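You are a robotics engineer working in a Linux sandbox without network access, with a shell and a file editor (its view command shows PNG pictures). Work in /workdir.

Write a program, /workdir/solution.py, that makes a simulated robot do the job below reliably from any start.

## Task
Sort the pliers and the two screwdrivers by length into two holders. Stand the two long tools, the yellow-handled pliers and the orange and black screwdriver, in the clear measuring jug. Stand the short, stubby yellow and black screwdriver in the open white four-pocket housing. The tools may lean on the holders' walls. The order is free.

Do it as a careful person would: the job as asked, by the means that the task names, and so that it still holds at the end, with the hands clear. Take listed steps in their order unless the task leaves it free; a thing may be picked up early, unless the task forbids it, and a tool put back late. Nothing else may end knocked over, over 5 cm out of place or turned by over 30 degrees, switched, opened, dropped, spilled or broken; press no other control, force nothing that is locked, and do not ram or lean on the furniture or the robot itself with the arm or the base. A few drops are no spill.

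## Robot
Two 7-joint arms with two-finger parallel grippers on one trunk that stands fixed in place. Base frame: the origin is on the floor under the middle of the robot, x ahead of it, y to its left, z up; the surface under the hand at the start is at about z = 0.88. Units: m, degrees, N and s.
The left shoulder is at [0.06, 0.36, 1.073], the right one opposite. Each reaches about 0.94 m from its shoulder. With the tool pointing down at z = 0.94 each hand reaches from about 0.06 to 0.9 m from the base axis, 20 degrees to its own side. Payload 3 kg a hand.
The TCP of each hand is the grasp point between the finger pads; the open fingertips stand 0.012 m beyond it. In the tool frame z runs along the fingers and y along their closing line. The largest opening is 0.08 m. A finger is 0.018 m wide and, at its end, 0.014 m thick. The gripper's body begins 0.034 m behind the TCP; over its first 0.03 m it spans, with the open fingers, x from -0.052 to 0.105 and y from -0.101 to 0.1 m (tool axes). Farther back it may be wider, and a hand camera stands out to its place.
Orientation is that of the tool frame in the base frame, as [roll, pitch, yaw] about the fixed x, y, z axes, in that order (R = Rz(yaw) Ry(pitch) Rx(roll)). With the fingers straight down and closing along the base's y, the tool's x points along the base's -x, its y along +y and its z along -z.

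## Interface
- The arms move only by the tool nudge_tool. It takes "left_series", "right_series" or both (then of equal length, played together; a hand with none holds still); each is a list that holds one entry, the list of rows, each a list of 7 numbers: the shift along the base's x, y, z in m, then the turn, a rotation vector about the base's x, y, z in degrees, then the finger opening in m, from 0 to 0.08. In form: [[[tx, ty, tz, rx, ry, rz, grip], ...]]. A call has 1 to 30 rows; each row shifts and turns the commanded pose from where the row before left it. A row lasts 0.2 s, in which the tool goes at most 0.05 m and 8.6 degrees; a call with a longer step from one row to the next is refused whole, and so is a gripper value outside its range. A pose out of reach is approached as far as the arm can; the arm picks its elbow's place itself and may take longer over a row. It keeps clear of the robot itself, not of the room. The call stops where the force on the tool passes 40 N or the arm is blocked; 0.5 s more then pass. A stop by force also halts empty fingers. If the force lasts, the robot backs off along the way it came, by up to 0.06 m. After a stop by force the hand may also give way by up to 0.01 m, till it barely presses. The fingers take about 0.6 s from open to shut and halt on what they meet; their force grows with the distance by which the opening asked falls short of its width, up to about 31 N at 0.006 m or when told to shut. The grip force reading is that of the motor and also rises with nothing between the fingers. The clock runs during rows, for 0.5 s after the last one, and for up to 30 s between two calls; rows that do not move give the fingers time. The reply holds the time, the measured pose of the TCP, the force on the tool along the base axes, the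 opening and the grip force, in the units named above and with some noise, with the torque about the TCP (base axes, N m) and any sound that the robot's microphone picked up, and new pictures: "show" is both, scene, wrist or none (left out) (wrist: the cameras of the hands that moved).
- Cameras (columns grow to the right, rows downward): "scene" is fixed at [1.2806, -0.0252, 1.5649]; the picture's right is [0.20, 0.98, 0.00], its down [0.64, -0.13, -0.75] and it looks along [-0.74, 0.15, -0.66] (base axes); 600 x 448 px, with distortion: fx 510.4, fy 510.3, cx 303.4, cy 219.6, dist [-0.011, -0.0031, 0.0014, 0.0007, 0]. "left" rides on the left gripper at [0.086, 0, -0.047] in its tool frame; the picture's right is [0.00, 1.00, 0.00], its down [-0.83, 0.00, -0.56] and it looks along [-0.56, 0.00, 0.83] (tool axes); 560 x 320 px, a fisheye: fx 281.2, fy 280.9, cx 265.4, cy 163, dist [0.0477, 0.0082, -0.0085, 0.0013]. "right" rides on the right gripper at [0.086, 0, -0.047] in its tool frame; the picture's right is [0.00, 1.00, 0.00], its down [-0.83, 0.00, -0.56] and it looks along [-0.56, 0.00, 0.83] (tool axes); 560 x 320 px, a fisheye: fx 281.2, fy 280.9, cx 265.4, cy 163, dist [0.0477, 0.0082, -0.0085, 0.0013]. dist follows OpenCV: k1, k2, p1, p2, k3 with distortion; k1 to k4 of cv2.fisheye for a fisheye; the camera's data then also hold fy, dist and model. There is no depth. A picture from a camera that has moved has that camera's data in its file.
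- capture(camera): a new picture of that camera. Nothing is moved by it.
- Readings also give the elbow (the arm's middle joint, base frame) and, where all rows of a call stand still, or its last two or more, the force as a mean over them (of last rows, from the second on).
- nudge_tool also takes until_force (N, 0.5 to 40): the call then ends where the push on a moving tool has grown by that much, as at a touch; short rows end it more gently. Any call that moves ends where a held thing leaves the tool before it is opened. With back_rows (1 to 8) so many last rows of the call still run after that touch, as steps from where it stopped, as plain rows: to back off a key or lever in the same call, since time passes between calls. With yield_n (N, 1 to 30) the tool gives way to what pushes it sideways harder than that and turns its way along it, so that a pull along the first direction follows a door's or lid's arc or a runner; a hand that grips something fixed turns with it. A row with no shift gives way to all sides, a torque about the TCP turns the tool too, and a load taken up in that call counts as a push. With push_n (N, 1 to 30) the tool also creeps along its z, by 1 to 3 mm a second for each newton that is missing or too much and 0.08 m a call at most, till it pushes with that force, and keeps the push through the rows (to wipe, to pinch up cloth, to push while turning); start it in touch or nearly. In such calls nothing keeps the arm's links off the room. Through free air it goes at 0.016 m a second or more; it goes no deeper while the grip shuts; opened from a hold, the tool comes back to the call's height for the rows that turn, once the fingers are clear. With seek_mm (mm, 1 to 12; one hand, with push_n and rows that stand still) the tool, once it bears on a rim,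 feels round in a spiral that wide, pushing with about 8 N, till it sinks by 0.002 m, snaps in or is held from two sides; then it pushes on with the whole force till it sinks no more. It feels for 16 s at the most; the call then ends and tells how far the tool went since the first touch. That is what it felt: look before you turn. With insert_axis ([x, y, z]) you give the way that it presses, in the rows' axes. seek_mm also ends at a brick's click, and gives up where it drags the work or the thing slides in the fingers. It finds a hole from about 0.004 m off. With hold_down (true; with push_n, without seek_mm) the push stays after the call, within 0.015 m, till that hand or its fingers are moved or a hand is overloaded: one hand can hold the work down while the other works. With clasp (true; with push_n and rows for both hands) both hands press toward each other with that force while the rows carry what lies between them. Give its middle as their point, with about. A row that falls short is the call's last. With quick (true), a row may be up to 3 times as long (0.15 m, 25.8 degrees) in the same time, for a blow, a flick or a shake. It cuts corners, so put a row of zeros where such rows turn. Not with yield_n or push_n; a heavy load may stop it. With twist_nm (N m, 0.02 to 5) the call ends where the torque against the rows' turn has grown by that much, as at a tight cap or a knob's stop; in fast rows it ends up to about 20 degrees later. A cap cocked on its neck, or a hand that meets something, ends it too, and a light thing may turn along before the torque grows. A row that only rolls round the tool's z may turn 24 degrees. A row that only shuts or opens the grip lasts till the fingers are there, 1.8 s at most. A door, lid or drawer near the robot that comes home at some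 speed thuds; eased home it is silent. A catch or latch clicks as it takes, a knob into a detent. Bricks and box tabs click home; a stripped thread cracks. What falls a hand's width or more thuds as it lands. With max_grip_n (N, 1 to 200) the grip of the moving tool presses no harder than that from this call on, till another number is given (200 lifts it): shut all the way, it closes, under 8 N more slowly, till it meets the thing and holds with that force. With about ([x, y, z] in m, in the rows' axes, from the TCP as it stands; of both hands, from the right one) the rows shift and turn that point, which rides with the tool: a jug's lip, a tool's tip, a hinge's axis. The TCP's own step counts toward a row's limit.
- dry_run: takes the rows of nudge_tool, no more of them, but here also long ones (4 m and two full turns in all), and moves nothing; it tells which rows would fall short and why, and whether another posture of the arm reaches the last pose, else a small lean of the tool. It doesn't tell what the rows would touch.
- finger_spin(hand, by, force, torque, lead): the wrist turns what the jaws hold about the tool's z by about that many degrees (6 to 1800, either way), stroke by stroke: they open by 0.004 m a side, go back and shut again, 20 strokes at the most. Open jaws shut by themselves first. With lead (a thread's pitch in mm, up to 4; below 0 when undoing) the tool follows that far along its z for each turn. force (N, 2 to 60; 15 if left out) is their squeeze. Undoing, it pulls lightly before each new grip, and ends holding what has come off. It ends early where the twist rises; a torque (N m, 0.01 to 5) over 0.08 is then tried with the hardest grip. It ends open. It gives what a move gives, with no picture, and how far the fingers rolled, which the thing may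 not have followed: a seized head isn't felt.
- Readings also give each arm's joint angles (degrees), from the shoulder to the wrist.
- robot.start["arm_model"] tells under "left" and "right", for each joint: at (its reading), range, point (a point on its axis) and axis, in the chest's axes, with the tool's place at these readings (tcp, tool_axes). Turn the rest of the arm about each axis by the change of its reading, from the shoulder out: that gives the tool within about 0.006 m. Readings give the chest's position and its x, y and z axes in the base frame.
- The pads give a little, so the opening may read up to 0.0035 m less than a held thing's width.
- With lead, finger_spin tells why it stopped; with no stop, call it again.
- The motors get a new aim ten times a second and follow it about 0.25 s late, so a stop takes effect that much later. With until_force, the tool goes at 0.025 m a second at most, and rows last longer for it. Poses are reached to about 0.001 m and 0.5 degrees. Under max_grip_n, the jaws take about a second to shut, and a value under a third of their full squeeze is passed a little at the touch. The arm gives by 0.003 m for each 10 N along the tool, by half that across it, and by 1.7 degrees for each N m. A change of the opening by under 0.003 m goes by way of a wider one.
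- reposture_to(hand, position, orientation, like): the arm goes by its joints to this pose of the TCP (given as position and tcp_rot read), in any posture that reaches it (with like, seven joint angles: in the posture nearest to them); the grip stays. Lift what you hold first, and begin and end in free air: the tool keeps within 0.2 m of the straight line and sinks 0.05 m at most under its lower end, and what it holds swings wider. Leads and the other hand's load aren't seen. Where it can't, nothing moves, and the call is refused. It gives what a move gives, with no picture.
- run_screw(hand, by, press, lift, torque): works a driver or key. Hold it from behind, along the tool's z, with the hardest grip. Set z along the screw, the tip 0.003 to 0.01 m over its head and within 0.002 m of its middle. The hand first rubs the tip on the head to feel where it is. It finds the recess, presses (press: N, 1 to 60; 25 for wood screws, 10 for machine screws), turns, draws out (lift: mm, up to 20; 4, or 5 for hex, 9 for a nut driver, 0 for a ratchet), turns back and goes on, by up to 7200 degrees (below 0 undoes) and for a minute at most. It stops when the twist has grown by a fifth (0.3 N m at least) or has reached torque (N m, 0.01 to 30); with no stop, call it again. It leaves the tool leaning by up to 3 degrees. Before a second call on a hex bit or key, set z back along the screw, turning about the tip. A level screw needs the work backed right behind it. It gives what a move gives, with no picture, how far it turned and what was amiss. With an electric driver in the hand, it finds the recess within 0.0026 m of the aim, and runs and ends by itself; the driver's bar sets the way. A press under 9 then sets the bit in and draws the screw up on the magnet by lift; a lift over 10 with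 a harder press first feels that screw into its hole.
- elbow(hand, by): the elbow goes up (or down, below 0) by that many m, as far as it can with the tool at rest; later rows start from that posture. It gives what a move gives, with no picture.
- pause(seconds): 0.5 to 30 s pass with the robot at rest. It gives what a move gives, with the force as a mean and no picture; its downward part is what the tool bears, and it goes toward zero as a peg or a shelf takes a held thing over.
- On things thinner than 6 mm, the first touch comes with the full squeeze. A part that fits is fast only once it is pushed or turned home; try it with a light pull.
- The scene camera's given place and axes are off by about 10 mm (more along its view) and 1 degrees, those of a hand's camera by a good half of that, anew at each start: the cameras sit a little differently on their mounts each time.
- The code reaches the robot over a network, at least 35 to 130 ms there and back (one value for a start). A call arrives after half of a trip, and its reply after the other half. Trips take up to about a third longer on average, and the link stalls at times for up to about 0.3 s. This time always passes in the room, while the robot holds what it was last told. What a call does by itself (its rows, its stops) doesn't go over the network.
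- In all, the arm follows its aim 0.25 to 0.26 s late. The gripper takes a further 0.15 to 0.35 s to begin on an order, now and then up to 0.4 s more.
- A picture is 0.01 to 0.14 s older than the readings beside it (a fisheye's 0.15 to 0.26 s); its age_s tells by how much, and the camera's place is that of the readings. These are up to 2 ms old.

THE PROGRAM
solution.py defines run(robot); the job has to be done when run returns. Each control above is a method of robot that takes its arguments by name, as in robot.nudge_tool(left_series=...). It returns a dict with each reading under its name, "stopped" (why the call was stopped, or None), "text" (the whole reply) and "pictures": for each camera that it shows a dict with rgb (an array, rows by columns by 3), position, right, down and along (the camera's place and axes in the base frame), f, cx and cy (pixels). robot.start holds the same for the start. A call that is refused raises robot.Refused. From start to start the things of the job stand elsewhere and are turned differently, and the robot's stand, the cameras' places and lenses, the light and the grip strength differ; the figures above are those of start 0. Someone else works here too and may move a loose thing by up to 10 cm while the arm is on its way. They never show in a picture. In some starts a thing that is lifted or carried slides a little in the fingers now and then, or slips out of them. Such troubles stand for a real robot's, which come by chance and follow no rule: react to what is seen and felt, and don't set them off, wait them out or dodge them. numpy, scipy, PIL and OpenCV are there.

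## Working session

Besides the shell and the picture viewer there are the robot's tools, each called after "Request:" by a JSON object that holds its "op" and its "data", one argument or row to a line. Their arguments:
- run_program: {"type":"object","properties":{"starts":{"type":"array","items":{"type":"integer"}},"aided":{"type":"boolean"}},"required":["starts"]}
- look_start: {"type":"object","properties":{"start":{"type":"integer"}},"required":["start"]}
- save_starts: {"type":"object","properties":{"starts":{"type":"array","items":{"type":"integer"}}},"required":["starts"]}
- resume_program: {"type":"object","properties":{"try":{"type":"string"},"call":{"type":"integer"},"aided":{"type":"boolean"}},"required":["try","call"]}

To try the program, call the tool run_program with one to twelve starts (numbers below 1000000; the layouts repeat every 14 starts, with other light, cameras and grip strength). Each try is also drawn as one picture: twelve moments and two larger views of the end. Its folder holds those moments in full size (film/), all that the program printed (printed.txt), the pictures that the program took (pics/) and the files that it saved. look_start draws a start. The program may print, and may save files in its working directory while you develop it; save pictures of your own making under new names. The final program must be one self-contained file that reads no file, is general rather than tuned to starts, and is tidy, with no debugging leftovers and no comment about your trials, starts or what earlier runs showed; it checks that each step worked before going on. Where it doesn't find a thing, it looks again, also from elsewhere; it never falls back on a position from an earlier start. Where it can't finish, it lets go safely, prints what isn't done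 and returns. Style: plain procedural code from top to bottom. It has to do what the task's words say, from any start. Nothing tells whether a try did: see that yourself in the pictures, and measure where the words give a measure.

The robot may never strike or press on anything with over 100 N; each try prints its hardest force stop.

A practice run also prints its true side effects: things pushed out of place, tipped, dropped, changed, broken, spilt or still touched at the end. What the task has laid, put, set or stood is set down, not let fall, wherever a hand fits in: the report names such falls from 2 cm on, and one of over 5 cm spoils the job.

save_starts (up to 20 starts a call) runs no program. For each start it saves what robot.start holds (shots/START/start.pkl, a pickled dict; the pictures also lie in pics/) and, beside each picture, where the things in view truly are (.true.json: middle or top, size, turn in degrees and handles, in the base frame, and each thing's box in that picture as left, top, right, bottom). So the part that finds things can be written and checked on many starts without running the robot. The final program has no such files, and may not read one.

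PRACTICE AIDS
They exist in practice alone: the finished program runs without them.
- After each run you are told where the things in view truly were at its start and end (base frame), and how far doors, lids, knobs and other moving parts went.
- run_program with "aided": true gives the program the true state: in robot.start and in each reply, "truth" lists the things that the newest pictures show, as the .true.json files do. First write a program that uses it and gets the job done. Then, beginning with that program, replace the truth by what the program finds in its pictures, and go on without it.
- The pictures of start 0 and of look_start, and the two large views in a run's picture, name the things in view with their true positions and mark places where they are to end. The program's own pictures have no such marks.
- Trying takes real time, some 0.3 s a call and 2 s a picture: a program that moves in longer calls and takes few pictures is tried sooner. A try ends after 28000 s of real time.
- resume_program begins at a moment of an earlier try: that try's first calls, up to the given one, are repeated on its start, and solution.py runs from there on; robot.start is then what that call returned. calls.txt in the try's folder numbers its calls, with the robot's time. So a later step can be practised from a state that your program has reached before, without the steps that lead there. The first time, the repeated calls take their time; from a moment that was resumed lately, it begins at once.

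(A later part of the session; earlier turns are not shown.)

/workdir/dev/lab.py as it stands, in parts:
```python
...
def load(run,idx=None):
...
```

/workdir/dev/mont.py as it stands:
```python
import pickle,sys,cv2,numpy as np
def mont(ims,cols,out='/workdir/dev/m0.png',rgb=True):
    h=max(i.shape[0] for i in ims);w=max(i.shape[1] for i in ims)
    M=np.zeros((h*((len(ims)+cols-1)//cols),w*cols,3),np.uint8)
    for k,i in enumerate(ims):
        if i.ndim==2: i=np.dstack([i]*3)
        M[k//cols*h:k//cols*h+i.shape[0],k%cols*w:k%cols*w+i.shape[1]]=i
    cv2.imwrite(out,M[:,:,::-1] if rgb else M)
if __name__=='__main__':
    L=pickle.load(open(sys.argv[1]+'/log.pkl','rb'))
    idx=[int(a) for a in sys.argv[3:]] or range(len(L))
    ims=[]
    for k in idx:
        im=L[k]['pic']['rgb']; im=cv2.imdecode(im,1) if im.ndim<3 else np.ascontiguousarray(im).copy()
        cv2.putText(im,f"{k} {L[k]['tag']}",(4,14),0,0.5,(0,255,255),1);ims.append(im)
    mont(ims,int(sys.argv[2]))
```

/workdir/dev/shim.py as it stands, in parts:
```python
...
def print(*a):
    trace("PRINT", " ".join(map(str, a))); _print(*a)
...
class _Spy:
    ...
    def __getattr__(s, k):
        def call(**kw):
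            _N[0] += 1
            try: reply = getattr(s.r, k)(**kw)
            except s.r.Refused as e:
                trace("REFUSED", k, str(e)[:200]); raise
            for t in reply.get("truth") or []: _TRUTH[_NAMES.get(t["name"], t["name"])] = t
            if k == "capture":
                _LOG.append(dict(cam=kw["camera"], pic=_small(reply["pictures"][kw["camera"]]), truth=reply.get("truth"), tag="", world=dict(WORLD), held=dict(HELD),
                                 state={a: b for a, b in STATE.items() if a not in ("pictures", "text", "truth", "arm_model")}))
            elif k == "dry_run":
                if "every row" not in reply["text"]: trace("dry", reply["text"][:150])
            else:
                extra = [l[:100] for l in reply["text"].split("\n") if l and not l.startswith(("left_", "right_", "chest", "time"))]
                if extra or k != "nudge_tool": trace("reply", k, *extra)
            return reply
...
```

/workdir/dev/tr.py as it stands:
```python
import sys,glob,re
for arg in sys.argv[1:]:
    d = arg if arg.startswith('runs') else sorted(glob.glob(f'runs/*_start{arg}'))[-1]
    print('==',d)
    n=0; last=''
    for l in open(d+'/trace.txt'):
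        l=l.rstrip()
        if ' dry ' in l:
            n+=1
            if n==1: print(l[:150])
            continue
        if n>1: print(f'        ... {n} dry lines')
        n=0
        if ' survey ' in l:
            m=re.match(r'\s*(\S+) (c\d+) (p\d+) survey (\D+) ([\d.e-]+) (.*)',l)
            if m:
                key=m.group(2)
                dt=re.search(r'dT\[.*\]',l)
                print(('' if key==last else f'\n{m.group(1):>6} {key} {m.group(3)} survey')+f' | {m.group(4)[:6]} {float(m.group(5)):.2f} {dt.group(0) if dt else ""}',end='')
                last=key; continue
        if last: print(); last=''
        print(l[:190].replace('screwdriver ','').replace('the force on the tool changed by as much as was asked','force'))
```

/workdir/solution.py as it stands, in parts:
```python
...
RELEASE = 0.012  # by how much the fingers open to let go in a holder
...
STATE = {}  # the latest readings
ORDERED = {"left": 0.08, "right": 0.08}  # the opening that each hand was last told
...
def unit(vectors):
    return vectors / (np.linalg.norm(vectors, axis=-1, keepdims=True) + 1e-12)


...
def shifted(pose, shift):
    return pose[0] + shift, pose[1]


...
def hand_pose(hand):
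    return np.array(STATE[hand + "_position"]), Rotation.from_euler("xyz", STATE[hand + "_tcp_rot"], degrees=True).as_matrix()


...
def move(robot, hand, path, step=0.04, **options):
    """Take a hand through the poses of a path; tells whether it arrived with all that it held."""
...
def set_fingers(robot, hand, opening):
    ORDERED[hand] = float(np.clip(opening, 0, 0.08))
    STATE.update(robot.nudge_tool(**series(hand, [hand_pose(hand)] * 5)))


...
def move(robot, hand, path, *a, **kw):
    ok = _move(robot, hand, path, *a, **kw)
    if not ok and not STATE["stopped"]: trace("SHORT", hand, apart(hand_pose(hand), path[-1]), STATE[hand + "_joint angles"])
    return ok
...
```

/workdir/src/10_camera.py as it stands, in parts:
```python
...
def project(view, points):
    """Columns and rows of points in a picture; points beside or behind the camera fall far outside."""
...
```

```bash
cd /workdir && for s in 45 46 47; do python3 dev/tr.py $s | grep -E "stubby|== " | cut -c1-200 | head -32; done; ls runs/015_start47 runs/015_start47/film | head -30
```

```text
== runs/015_start45
  45.9 c31 p13 survey | housin 0.47  | jug 0.32  | stubby 0.78 dT[0 0 0] | pliers 0.97 dT[-5 -4  0] | long s 0.85 dT[-2 -2  0]
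  45.9 c31 p13 ways stubby ((0.2 l 0.018 45) (0.4 r 0.018 45) (0.5 l 0.018 36) (0.5 r 0.018 36))
  45.9 c33 p13 way stubby (left (0.018 0 0 45) None)
  65.7 c37 p14 confirm stubby 1.339 [0.5996 0.1437 0.8960 yaw 17.7 inc -0.0] 0.002 0.1079  dT[1 1 0]
  71.0 c40 p15 confirm stubby 1.569 [0.5976 0.1454 0.8960 yaw 16.2 inc -0.0] 0.002556 1.531  dT[-1  2  0]
  72.9 c41 p15 shut stubby 0.0353 20.3
  76.8 c43 p15 stance stubby left [0.7372 0.0091 0.9766 yaw 42.2 inc 77.0] (78.87 -7.855 -34.61) 3
  85.4 c49 p18 held stubby 1.245 [0.7339 0.0129 1.0405 yaw -11.5 inc 82.2] [0.7332 0.0068 1.0370 yaw 42.5 inc 77.0] 0.8032 0.00376 10.5  dT[-1 -3  2] dE[ 0 -1  0] Tinc 76
  91.4 c53 p18 lowered stubby [-0.0018 -0.0024  0.0072] False
  93.4 c57 p21 touch stubby [-0.0004 -0.0014  0.0012]
  96.3 c59 p21 eased stubby [-0.0007 -0.0006  0.0045]
 101.8 c65 p24 standing stubby 1.251 [0.7475 0.0741 0.9503 yaw -87.4 inc 44.3] False  dT[-2 -1  1] Tinc 54
 151.4 c96 p37 survey | housin 0.44  | jug 0.32  | stubby 1.09 dT[1 0 3] | pliers 0.95 dT[-6 -5  0] | long s 0.87 dT[-2 -2  0]
 354.9 c219 p75 survey | housin 0.44  | jug 0.26  | stubby 1.13 dT[-1  0  3] | pliers 0.45 dT[ 11 -20   2] | long s 0.78 dT[ 2 -1  0]
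 411.3 c250 p88 PRINT Done: stand the stubby in the housing.
== runs/015_start46
  46.0 c31 p13 survey | housin 0.54  | jug 0.38  | stubby 1.21 dT[2 0 0] | pliers 1.04 dT[-6  1  0] | long s 1.09 dT[ 0 -2  0]
  46.0 c31 p13 ways stubby ((0 r 0.018 45) (0.2 l 0.018 45) (0.3 r 0.018 36) (0.4 l 0.018 36))
  46.0 c33 p13 way stubby (left (0.018 0 0 26) None)
  62.1 c36 p14 confirm stubby 1.419 [0.6152 0.0368 0.8960 yaw 173.3 inc -0.0] 0.0003488 1.967  dT[2 1 0]
  67.4 c39 p15 confirm stubby 1.846 [0.6152 0.0365 0.8960 yaw 172.8 inc -0.0] 0.0002667 0.5201  dT[2 1 0]
  69.5 c40 p15 shut stubby 0.0352 32.9
  73.4 c42 p15 stance stubby left [0.7354 -0.0097 0.9766 yaw -117.2 inc 77.0] (221.7 4.744 -51.88) 3
  75.7 c43 p15 PRINT Slipped out of the left hand: the stubby screwdriver.
 119.9 c72 p28 survey | housin 0.51  | jug 0.39  | stubby 1.20 dT[ 2 -3  0] | pliers 1.05 dT[-6  1  0] | long s 1.11 dT[-1 -1  0]
 119.9 c72 p28 ways stubby ((0 r 0.018 45) (0.2 l 0.018 45) (0.2 r 0.018 36) (0.4 l 0.018 36))
 119.9 c76 p28 way stubby (left (0.024 0 0 0) [0.5886 0.0314 0.8960 yaw 131.0 inc -0.0])
 134.4 c79 p29 confirm stubby 1.604 [0.6218 0.0549 0.8960 yaw -168.2 inc -0.0] 0.001984 2.027  dT[ 3 -3  0]
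 139.7 c82 p30 confirm stubby 1.613 [0.6191 0.0521 0.8960 yaw -171.0 inc -0.0] 0.003882 2.8  dT[ 0 -3  0]
 141.8 c83 p30 shut stubby 0.0352 33.2
 144.9 c86 p30 PRINT Slipped out of the left hand: the stubby screwdriver.
 189.4 c115 p43 survey | housin 0.54  | jug 0.40  | stubby 0.93 dT[2 0 7] | pliers 1.03 dT[-6  1  0] | long s 1.08 dT[-1 -1  0]
 189.4 c115 p43 ways stubby ((0 r 0.018 45) (0.2 l 0.018 45) (0.3 r 0.018 36) (0.4 l 0.018 36))
 189.4 c117 p43 way stubby (right (0.018 0 0 45) None)
 204.8 c120 p44 confirm stubby 1.406 [0.5094 -0.1112 0.8960 yaw 119.1 inc -0.0] 0.001144 1.046  dT[1 1 7]
 210.2 c123 p45 confirm stubby 1.52 [0.5137 -0.1110 0.8960 yaw 122.9 inc -0.0] 0.00432 3.755  dT[3 0 7]
 212.0 c124 p45 shut stubby 0.0354 32.5
 215.9 c126 p45 stance stubby right [0.7347 -0.0093 0.9766 yaw -117.1 inc 77.0] (243.2 -0.06413 -32) 3
 226.1 c133 p48 held stubby 1.355 [0.7382 -0.0029 1.0384 yaw -118.4 inc 79.7] [0.7365 -0.0062 1.0366 yaw -118.1 inc 77.0] 0.7359 0.006053 2.666  dT[-2 -2  3] dE[-5 -8  1] Tinc 88
 232.1 c137 p48 lowered stubby [0.0012 0.0021 0.0078] False
 233.8 c141 p51 touch stubby [0.0007 0.0001 0.0025]
 236.7 c143 p51 eased stubby [ 0.     -0.0007  0.0056]
 241.7 c149 p54 standing stubby 1.091 [0.6914 -0.0566 0.9534 yaw 40.3 inc 46.9] True  dT[-2 -3 -1] Tinc 37
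 315.1 c193 p69 survey | housin 0.46  | jug 0.39  | stubby 1.01 dT[-3 -2 -2] | pliers 1.03 dT[-7  0  0] | long s 1.14 dT[-1 -2  0]
 513.9 c322 p110 survey | housin 0.45  | jug 0.30  | stubby 0.99 dT[-4 -4 -1] | pliers 0.57 dT[  6 -13   1] | long s 0.81 dT[ 1 -6 -1]
 513.9 c322 p110 PRINT Done: stand the stubby in the housing.
== runs/015_start47
  48.4 c31 p13 survey | housin 0.55  | jug 0.38  | stubby 1.00 dT[ 2 -1  0] | pliers 1.06 dT[ 6 -6  0] | long s 1.09 dT[ 0 -3  0]
  48.4 c31 p13 ways stubby ((0.1 r 0.018 45) (0.3 r 0.018 36) (0.8 l 0.018 45) (0.9 r 0.018 26))
  48.4 c33 p13 way stubby (right (0.018 0 0 45) None)
  68.9 c37 p14 confirm stubby 1.452 [0.4214 0.1557 0.8960 yaw -11.7 inc -0.0] 0.002697 2.36  dT[0 0 0]
  74.5 c40 p15 confirm stubby 1.615 [0.4211 0.1589 0.8960 yaw -15.0 inc -0.0] 0.003185 3.352  dT[-1  1  0]
  76.5 c41 p15 shut stubby 0.0353 33.2
  80.6 c43 p15 stance stubby right [0.6638 0.0158 0.9766 yaw -40.7 inc 77.0] (301.3 4.082 -32.65) 3
  89.2 c49 p18 held stubby 1.092 [0.6614 0.0173 1.0411 yaw -34.1 inc 81.2] [0.6611 0.0183 1.0376 yaw -42.2 inc 77.3] 0.7009 0.003727 4.16  dT[-2  2  3] dE[0 0 0] Tinc 76
  93.8 c51 p18 lowered stubby [-0.002   0.0009  0.0073] False
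  95.8 c55 p21 touch stubby [-0.0012  0.0003  0.0019]
  98.7 c57 p21 eased stubby [ 0.0003 -0.0016  0.0033]
 103.8 c63 p24 standing stubby 0.646 [0.7168 -0.0369 0.9440 yaw 119.5 inc 39.2] False  dT[10 13  0] Tinc 41
 157.1 c95 p37 survey | housin 0.46  | jug 0.39  | stubby 1.21 dT[5 1 2] | pliers 1.07 dT[ 7 -5  0] | long s 1.09 dT[ 0 -2  0]
 157.1 c95 p37 ways stubby ((0.1 r 0.018 45) (0.3 r 0.018 36) (0.8 r 0.018 26) (0.8 l 0.018 45))
 157.1 c95 p37 way stubby None
 157.1 c95 p37 PRINT No hand can take the stubby from there.
 214.0 c122 p50 survey | housin 0.44  | jug 0.38  | stubby 1.18 dT[5 2 2] | pliers 1.07 dT[ 7 -6  0] | long s 1.08 dT[ 0 -2  0]
 214.0 c122 p50 ways stubby ((0.1 r 0.018 45) (0.3 r 0.018 36) (0.8 r 0.018 26) (0.8 l 0.018 45))
 214.0 c122 p50 way stubby None
 214.0 c122 p50 PRINT No hand can take the stubby from there.
 269.6 c149 p63 survey | housin 0.45  | jug 0.38  | stubby 1.21 dT[4 2 2] | pliers 1.05 dT[ 7 -6  0] | long s 1.06 dT[ 0 -2  0]
 269.6 c149 p63 ways stubby ((0.1 r 0.018 45) (0.3 r 0.018 36) (0.8 r 0.018 26) (0.8 l 0.018 45))
 269.6 c149 p63 way stubby None
 269.6 c149 p63 PRINT No hand can take the stubby from there.
 324.4 c176 p76 survey | housin 0.46  | jug 0.39  | stubby 1.20 dT[5 1 2] | pliers 1.05 dT[ 6 -5  0] | long s 1.08 dT[ 0 -2  0]
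 324.4 c176 p76 ways stubby ((0.1 r 0.018 45) (0.3 r 0.018 36) (0.8 r 0.018 26) (0.8 l 0.018 45))
 324.4 c176 p76 way stubby None
 324.4 c176 p76 PRINT No hand can take the stubby from there.
 382.9 c204 p89 survey | housin 0.40  | jug 0.38  | stubby 1.25 dT[5 2 2] | pliers 1.06 dT[ 7 -5  0] | long s 1.08 dT[ 0 -2  0]
 382.9 c204 p89 ways stubby ((0.1 r 0.018 45) (0.3 r 0.018 36) (0.8 l 0.018 45) (0.9 r 0.018 26))
 382.9 c204 p89 way stubby None
runs/015_start47:
calls.txt
film
film.png
log.pkl
mount.pkl
pics
printed.txt
solution.py
trace.txt

runs/015_start47/film:
00_0s.png
01_49s.png
02_89s.png
03_135s.png
04_214s.png
05_319s.png
06_405s.png
07_527s.png
08_644s.png
09_706s.png
10_786s.png
11_844s.png
```

```bash
cd /workdir && sed -i 's|if l and not l.startswith(("left_", "right_", "chest", "time"))\]|if l and "joints allow" not in l and not l.startswith(("left_", "right_", "chest", "time"))]|' dev/shim.py && sed -i "s|        l=l.rstrip()|        l=re.sub(r\"(left\|right) joints allow a turn about the tool's z of: \\\\[.*?\\\\]\",'',l).rstrip()\n        if l.endswith('reply nudge_tool'): continue|" dev/tr.py && cat > dev/t15.py <<'EOF'
exec(open('/workdir/dev/lab.py').read())
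def crop(v,P,size,out=300):
    u,w=project(v,P[None,None]); u,w=float(u[0,0]),float(w[0,0]); z=out/size
    M=np.array([[z,0,z*(size/2-u)],[0,z,z*(size/2-w)]],float)
    im=cv2.warpAffine(np.ascontiguousarray(v['rgb']),M,(out,out),flags=cv2.INTER_CUBIC)
    return im
ims=[]
for run in ('015_start47','015_start45','015_start42'):
    V,T=load(run,[18,19,21,22,23])
    P=np.array([t for t in V[0]['truth']+V[1]['truth'] if t['name'].startswith('stubby')][0]['centre'])
    for v in V:
        d=np.linalg.norm(v['position']-P)
        ims.append(crop(v,P,min(300,0.13*v['f']/d)))
        print(run,v['camera'],[(t['centre'],t['handles'],t['tilt'],t['yaw']) for t in v['truth'] if t['name'].startswith('stubby')],[(t['top'],t['yaw']) for t in v['truth'] if t['name']=='housing'])
mont(ims,5)
EOF
python3 dev/t15.py
```

```text
015_start47 left [([0.679, 0.002, 0.938], [[0.674, 0.006, 0.963]], 78, -42.0)] [([0.755, -0.005, 0.884], -176.0)]
015_start47 right [([0.678, 0.002, 0.938], [[0.674, 0.006, 0.963]], 78, -42.0)] [([0.755, -0.005, 0.884], -176.0)]
015_start47 left [([0.689, -0.018, 0.914], [[0.707, -0.025, 0.931]], 105, 157.0)] [([0.754, -0.006, 0.884], -175.0)]
015_start47 right [([0.689, -0.018, 0.914], [[0.707, -0.025, 0.931]], 105, 157.0)] [([0.754, -0.006, 0.884], -175.0)]
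015_start47 scene [([0.689, -0.018, 0.914], [[0.707, -0.025, 0.931]], 105, 157.0)] [([0.754, -0.006, 0.884], -175.0)]
015_start45 right [([0.752, 0.022, 0.938], [[0.747, 0.017, 0.963]], 79, 41.0)] [([0.829, 0.032, 0.884], 177.0)]
015_start45 left [([0.752, 0.022, 0.938], [[0.747, 0.017, 0.963]], 79, 41.0)] [([0.829, 0.032, 0.884], 177.0)]
015_start45 right [([0.751, 0.041, 0.916], [[0.75, 0.056, 0.937]], 126, -88.0)] [([0.829, 0.033, 0.884], 177.0)]
015_start45 left [([0.751, 0.041, 0.916], [[0.75, 0.056, 0.937]], 126, -88.0)] [([0.829, 0.033, 0.884], 177.0)]
015_start45 scene [([0.751, 0.041, 0.916], [[0.75, 0.056, 0.937]], 126, -88.0)] [([0.829, 0.033, 0.884], 177.0)]
015_start42 left [([0.713, 0.057, 0.939], [[0.708, 0.062, 0.965]], 79, -43.0)] [([0.789, 0.041, 0.884], 178.0)]
015_start42 right [([0.713, 0.057, 0.939], [[0.708, 0.062, 0.965]], 79, -43.0)] [([0.789, 0.041, 0.884], 178.0)]
015_start42 left [([0.713, 0.041, 0.916], [[0.712, 0.026, 0.937]], 126, 86.0)] [([0.788, 0.041, 0.884], 178.0)]
015_start42 right [([0.713, 0.041, 0.916], [[0.712, 0.026, 0.937]], 126, 86.0)] [([0.788, 0.041, 0.884], 178.0)]
015_start42 scene [([0.713, 0.041, 0.916], [[0.712, 0.026, 0.937]], 126, 86.0)] [([0.788, 0.041, 0.884], 178.0)]
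```

View /workdir/dev/m0.png

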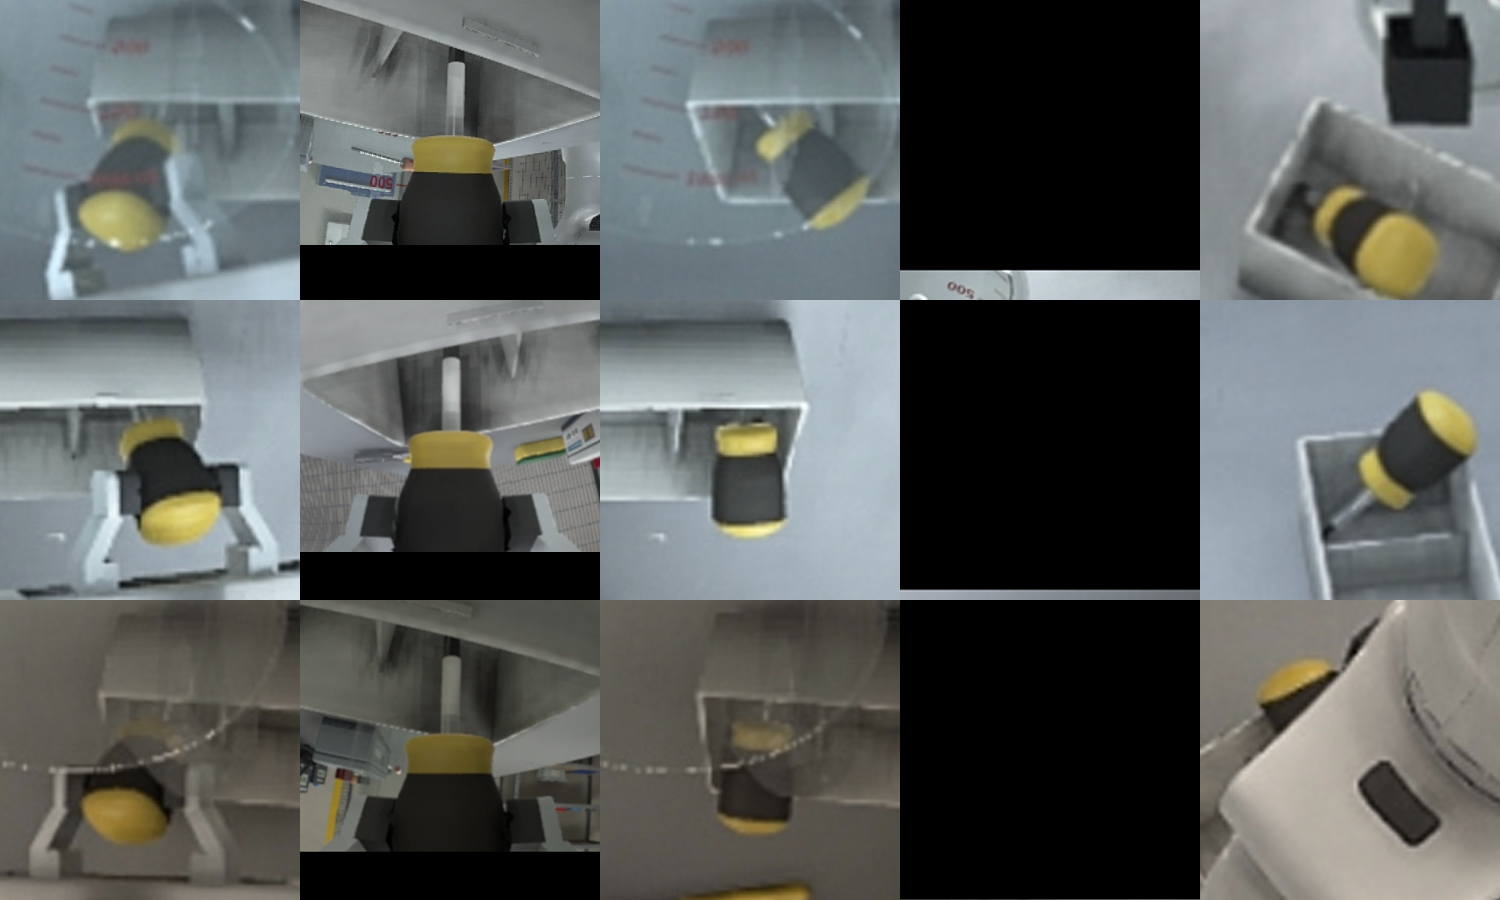

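```bash
cd /workdir && cat > dev/ex.py <<'EOF'

def trace(*a): pass
np.set_printoptions(precision=4, suppress=True, linewidth=200)
def T(robot, tag, cam, hand):
    r = robot.capture(camera=cam)
    t = {t["name"]: t for t in r["truth"]}
    s, h = t.get("stubby screwdriver"), t.get("housing")
    out = f"{tag:10}"
    if s:
        a = unit(np.subtract(s["handles"][0], s["centre"]))
        out += f" c{s['centre']} h{s['handles'][0]} tilt {s['tilt']} yaw {s['yaw']} foot {s['foot_top_z'][0]}"
    if h: out += f" H{h['top'][:2]} {h['yaw']}"
    print(out, "tcp", hand_pose(hand)[0], "F", STATE[hand + "_ft_force"], "w", STATE[hand + "_grip_width"])
EOF
cat > dev/e7.py <<'EOF'
def run(robot):
    STATE.update(robot.start)
    hand, cam = "right", "left"
    ORDERED[hand] = 0
    T(robot, "eased", cam, hand)
    axis = unit(np.array([0.1705, -0.1466, -0.974]))
    set_fingers(robot, hand, STATE[hand + "_grip_width"] + RELEASE)
    T(robot, "open", cam, hand)
    robot.pause(seconds=2)
    T(robot, "wait", cam, hand)
    for k in range(4):
        move(robot, hand, [shifted(hand_pose(hand), -0.012 * axis)], 0.01)
        T(robot, "up", cam, hand)
    robot.pause(seconds=10)
    T(robot, "wait", cam, hand)
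EOF
cat src/*.py dev/ex.py dev/e7.py > solution.py; sed -n 54,60p runs/015_start47/calls.txt | cut -c1-200
```

```text
54 94.2 s capture
55 95.8 s nudge_tool
56 96.8 s nudge_tool
57 98.7 s nudge_tool
58 100.3 s nudge_tool
59 102.4 s nudge_tool
60 103.8 s nudge_tool
```

Request:
{"op": "resume_program", "data": {
  "try": "015_start47",
  "call": 57,
  "aided": true
}}

```text
start 47: the program ran to its end; ended at 120 s after 15 calls; force stops 0; side effects: none; picture: runs/016_start47/film.png
truly, at the start (base frame, m): pliers middle [0.508, -0.065, 0.888], turned -130.0 degrees; jug top [0.678, 0.129, 0.884], turned -4.0 degrees; cross screwdriver middle [0.545, 0.419, 0.895], turned -8.0 degrees; stubby screwdriver middle [0.468, 0.146, 0.896], turned -12.0 degrees; housing top [0.755, -0.005, 0.884], turned -176.0 degrees; knurled terminal nut middle [0.754, 0.3, 0.946], turned -87.0 degrees; measuring jug middle [0.693, 0.128, 0.952], turned -4.0 degrees; knurled terminal nut middle [0.746, 0.44, 0.946], turned -87.0 degrees; battery module middle [0.75, 0.37, 0.913], turned -87.0 degrees; module housing middle [0.755, -0.005, 0.905], turned -176.0 degrees; knurled terminal nut middle [0.815, -0.19, 0.946], turned -94.0 degrees
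truly, at the end (base frame, m): pliers middle [0.508, -0.065, 0.888], turned -130.0 degrees; jug top [0.678, 0.129, 0.884], turned -4.0 degrees; cross screwdriver middle [0.545, 0.419, 0.895], turned -8.0 degrees; stubby screwdriver middle [0.685, -0.011, 0.914], turned 63.0 degrees; housing top [0.754, -0.005, 0.884], turned -175.0 degrees; measuring jug middle [0.693, 0.128, 0.952], turned -4.0 degrees; module housing middle [0.754, -0.005, 0.905], turned -175.0 degrees; knurled terminal nut middle [0.754, 0.3, 0.946], turned -87.0 degrees; emergency stop button middle [0.99, 0.23, 1.07], slid to 0.0 (shut 0.0, open 0.008); reset button middle [0.968, 0.287, 1.044], slid to -0.0 (shut 0.0, open 0.003); knurled terminal nut middle [0.815, -0.19, 0.946], turned -94.0 degrees; test button middle [0.926, 0.207, 0.93], slid to -0.0 (shut 0.0, open 0.003); probe switch middle [0.92, 0.265, 0.93], turned to 0.0 degrees (shut 0.0, open 90.0); battery module middle [0.75, 0.37, 0.913], turned -87.0 degrees; knurled terminal nut middle [0.746, 0.44, 0.946], turned -87.0 degrees; test range dial middle [0.92, 0.345, 0.93], turned to 0.0 degrees (shut 0.0, open 90.0)
truly, parts that move: emergency stop button slides from 0 (shut) to 8 (open) mm: 0 at the start, 0 to 0 on the way, 0 at the end; test button slides from 0 (shut) to 3 (open) mm: -0 at the start, -0 to -0 on the way, -0 at the end; reset button slides from 0 (shut) to 3 (open) mm: -0 at the start, -0 to -0 on the way, -0 at the end; probe switch turns from 0 (shut) to 90 (open) degrees: 0 at the start, 0 to 0 on the way, 0 at the end; test range dial turns from 0 (shut) to 90 (open) degrees: 0 at the start, 0 to 0 on the way, 0 at the end; tester power switch turns from 0 (shut) to 90 (open) degrees: 90 at the start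, 90 to 90 on the way, 90 at the end; charge start button slides from 0 (shut) to 3 (open) mm: -0 at the start, -0 to -0 on the way, -0 at the end
eased      c[0.673, 0.006, 0.934] h[0.668, 0.011, 0.959] tilt 78 yaw -42.0 foot 0.883 H[0.754, -0.004] -176.0 tcp [0.6678 0.0105 0.9629] F [1.0, 0.4, -1.1] w 0.0353
open       c[0.685, -0.011, 0.914] h[0.677, -0.026, 0.934] tilt 131 yaw 63.0 foot 0.865 H[0.754, -0.005] -175.0 tcp [0.6679 0.0105 0.9638] F [0.2, -0.2, 0.3] w 0.0471
wait       c[0.685, -0.011, 0.914] h[0.677, -0.026, 0.934] tilt 131 yaw 63.0 foot 0.865 H[0.754, -0.005] -175.0 tcp [0.6679 0.0105 0.9638] F [0.2, -0.2, 0.3] w 0.0471
up         c[0.685, -0.011, 0.914] h[0.677, -0.026, 0.934] tilt 131 yaw 63.0 foot 0.865 H[0.754, -0.005] -175.0 tcp [0.6663 0.0127 0.9746] F [-0.2, -0.5, 0.4] w 0.0471
up         c[0.685, -0.011, 0.914] h[0.677, -0.026, 0.934] tilt 131 yaw 63.0 foot 0.865 H[0.754, -0.005] -175.0 tcp [0.6639 0.0151 0.9859] F [0.0, 0.1, -0.9] w 0.0471
up         c[0.685, -0.011, 0.914] h[0.677, -0.026, 0.934] tilt 131 yaw 63.0 foot 0.865 H[0.754, -0.005] -175.0 tcp [0.662  0.0167 0.9983] F [-0.2, 0.1, -0.1] w 0.0471
up         c[0.685, -0.011, 0.914] h[0.677, -0.026, 0.934] tilt 131 yaw 63.0 foot 0.865 H[0.754, -0.005] -175.0 tcp [0.6592 0.0183 1.0093] F [0.5, 0.3, -0.9] w 0.0471
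wait       c[0.685, -0.011, 0.914] h[0.677, -0.026, 0.934] tilt 131 yaw 63.0 foot 0.865 H[0.754, -0.005] -175.0 tcp [0.6592 0.0183 1.0093] F [0.5, 0.3, -0.9] w 0.0471
```

```bash
cd /workdir && cat > dev/e7.py <<'EOF'
def run(robot):
    STATE.update(robot.start)
    hand, cam = "right", "left"
    ORDERED[hand] = 0
    for k in range(6):
        move(robot, hand, [shifted(hand_pose(hand), -0.001 * Z)] * 4)
        STATE.update(robot.pause(seconds=1))
        T(robot, "down", cam, hand)
        if STATE[hand + "_ft_force"][2] > 1.5: break
    set_fingers(robot, hand, STATE[hand + "_grip_width"] + RELEASE)
    T(robot, "open", cam, hand)
    robot.pause(seconds=20)
    T(robot, "wait", cam, hand)
EOF
cat src/*.py dev/ex.py dev/e7.py > solution.py
```

```text
(no output)
```

Request:
{"op": "resume_program", "data": {
  "try": "015_start47",
  "call": 57,
  "aided": true
}}

```text
start 47: the program ran to its end; ended at 132 s after 13 calls; force stops 0; side effects: none; picture: runs/017_start47/film.png
truly, at the start (base frame, m): pliers middle [0.508, -0.065, 0.888], turned -130.0 degrees; jug top [0.678, 0.129, 0.884], turned -4.0 degrees; cross screwdriver middle [0.545, 0.419, 0.895], turned -8.0 degrees; stubby screwdriver middle [0.468, 0.146, 0.896], turned -12.0 degrees; housing top [0.755, -0.005, 0.884], turned -176.0 degrees; knurled terminal nut middle [0.754, 0.3, 0.946], turned -87.0 degrees; measuring jug middle [0.693, 0.128, 0.952], turned -4.0 degrees; knurled terminal nut middle [0.746, 0.44, 0.946], turned -87.0 degrees; battery module middle [0.75, 0.37, 0.913], turned -87.0 degrees; module housing middle [0.755, -0.005, 0.905], turned -176.0 degrees; knurled terminal nut middle [0.815, -0.19, 0.946], turned -94.0 degrees
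truly, at the end (base frame, m): pliers middle [0.508, -0.065, 0.888], turned -130.0 degrees; jug top [0.678, 0.129, 0.884], turned -4.0 degrees; cross screwdriver middle [0.545, 0.419, 0.895], turned -8.0 degrees; stubby screwdriver middle [0.673, 0.006, 0.932], turned -42.0 degrees; housing top [0.754, -0.004, 0.884], turned -176.0 degrees; module housing middle [0.754, -0.004, 0.905], turned -176.0 degrees; measuring jug middle [0.693, 0.128, 0.952], turned -4.0 degrees; knurled terminal nut middle [0.754, 0.3, 0.946], turned -87.0 degrees; knurled terminal nut middle [0.815, -0.19, 0.946], turned -94.0 degrees; emergency stop button middle [0.99, 0.23, 1.07], slid to 0.0 (shut 0.0, open 0.008); reset button middle [0.968, 0.287, 1.044], slid to -0.0 (shut 0.0, open 0.003); test button middle [0.926, 0.207, 0.93], slid to -0.0 (shut 0.0, open 0.003); probe switch middle [0.92, 0.265, 0.93], turned to 0.0 degrees (shut 0.0, open 90.0); battery module middle [0.75, 0.37, 0.913], turned -87.0 degrees; battery module middle [0.81, -0.26, 0.913], turned -94.0 degrees; knurled terminal nut middle [0.746, 0.44, 0.946], turned -87.0 degrees
truly, parts that move: emergency stop button slides from 0 (shut) to 8 (open) mm: 0 at the start, 0 to 0 on the way, 0 at the end; reset button slides from 0 (shut) to 3 (open) mm: -0 at the start, -0 to -0 on the way, -0 at the end; test button slides from 0 (shut) to 3 (open) mm: -0 at the start, -0 to -0 on the way, -0 at the end; probe switch turns from 0 (shut) to 90 (open) degrees: 0 at the start, 0 to 0 on the way, 0 at the end; test range dial turns from 0 (shut) to 90 (open) degrees: 0 at the start, 0 to 0 on the way, 0 at the end
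down       c[0.673, 0.006, 0.934] h[0.668, 0.011, 0.959] tilt 78 yaw -42.0 foot 0.883 H[0.754, -0.004] -176.0 tcp [0.6678 0.0105 0.9628] F [0.0, -0.4, -0.9] w 0.0353
down       c[0.673, 0.006, 0.933] h[0.668, 0.011, 0.958] tilt 78 yaw -42.0 foot 0.882 H[0.754, -0.004] -176.0 tcp [0.668  0.0103 0.9615] F [0.7, -0.3, 0.6] w 0.0353
down       c[0.673, 0.006, 0.932] h[0.668, 0.011, 0.957] tilt 78 yaw -42.0 foot 0.881 H[0.754, -0.004] -176.0 tcp [0.668  0.0102 0.9612] F [0.4, 0.7, 2.4] w 0.0353
open       c[0.673, 0.006, 0.932] h[0.668, 0.011, 0.957] tilt 78 yaw -42.0 foot 0.881 H[0.754, -0.004] -176.0 tcp [0.6679 0.0102 0.9603] F [-0.3, -0.1, 0.3] w 0.0472
wait       c[0.673, 0.006, 0.932] h[0.668, 0.011, 0.957] tilt 78 yaw -42.0 foot 0.881 H[0.754, -0.004] -176.0 tcp [0.6679 0.0102 0.9603] F [-0.3, -0.1, 0.3] w 0.0472
```

```bash
cd /workdir; ls; wc -l src/*.py; cat build.sh
```

```text
build.sh
dev
pics
runs
shots
solution.py
src
start0
   55 src/00_head.py
  175 src/10_camera.py
  290 src/20_find.py
  154 src/30_motion.py
  295 src/40_plan.py
  292 src/50_job.py
 1261 total
#!/bin/bash
# dev: with logger; otherwise the clean program (trace lines stripped)
cd /workdir
if [ "$1" = dev ]; then cat src/*.py dev/shim.py > solution.py; else cat src/*.py | grep -v '^ *trace(' > solution.py; fi
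python3 -c "import ast;ast.parse(open('solution.py').read())" && wc -l solution.py
```

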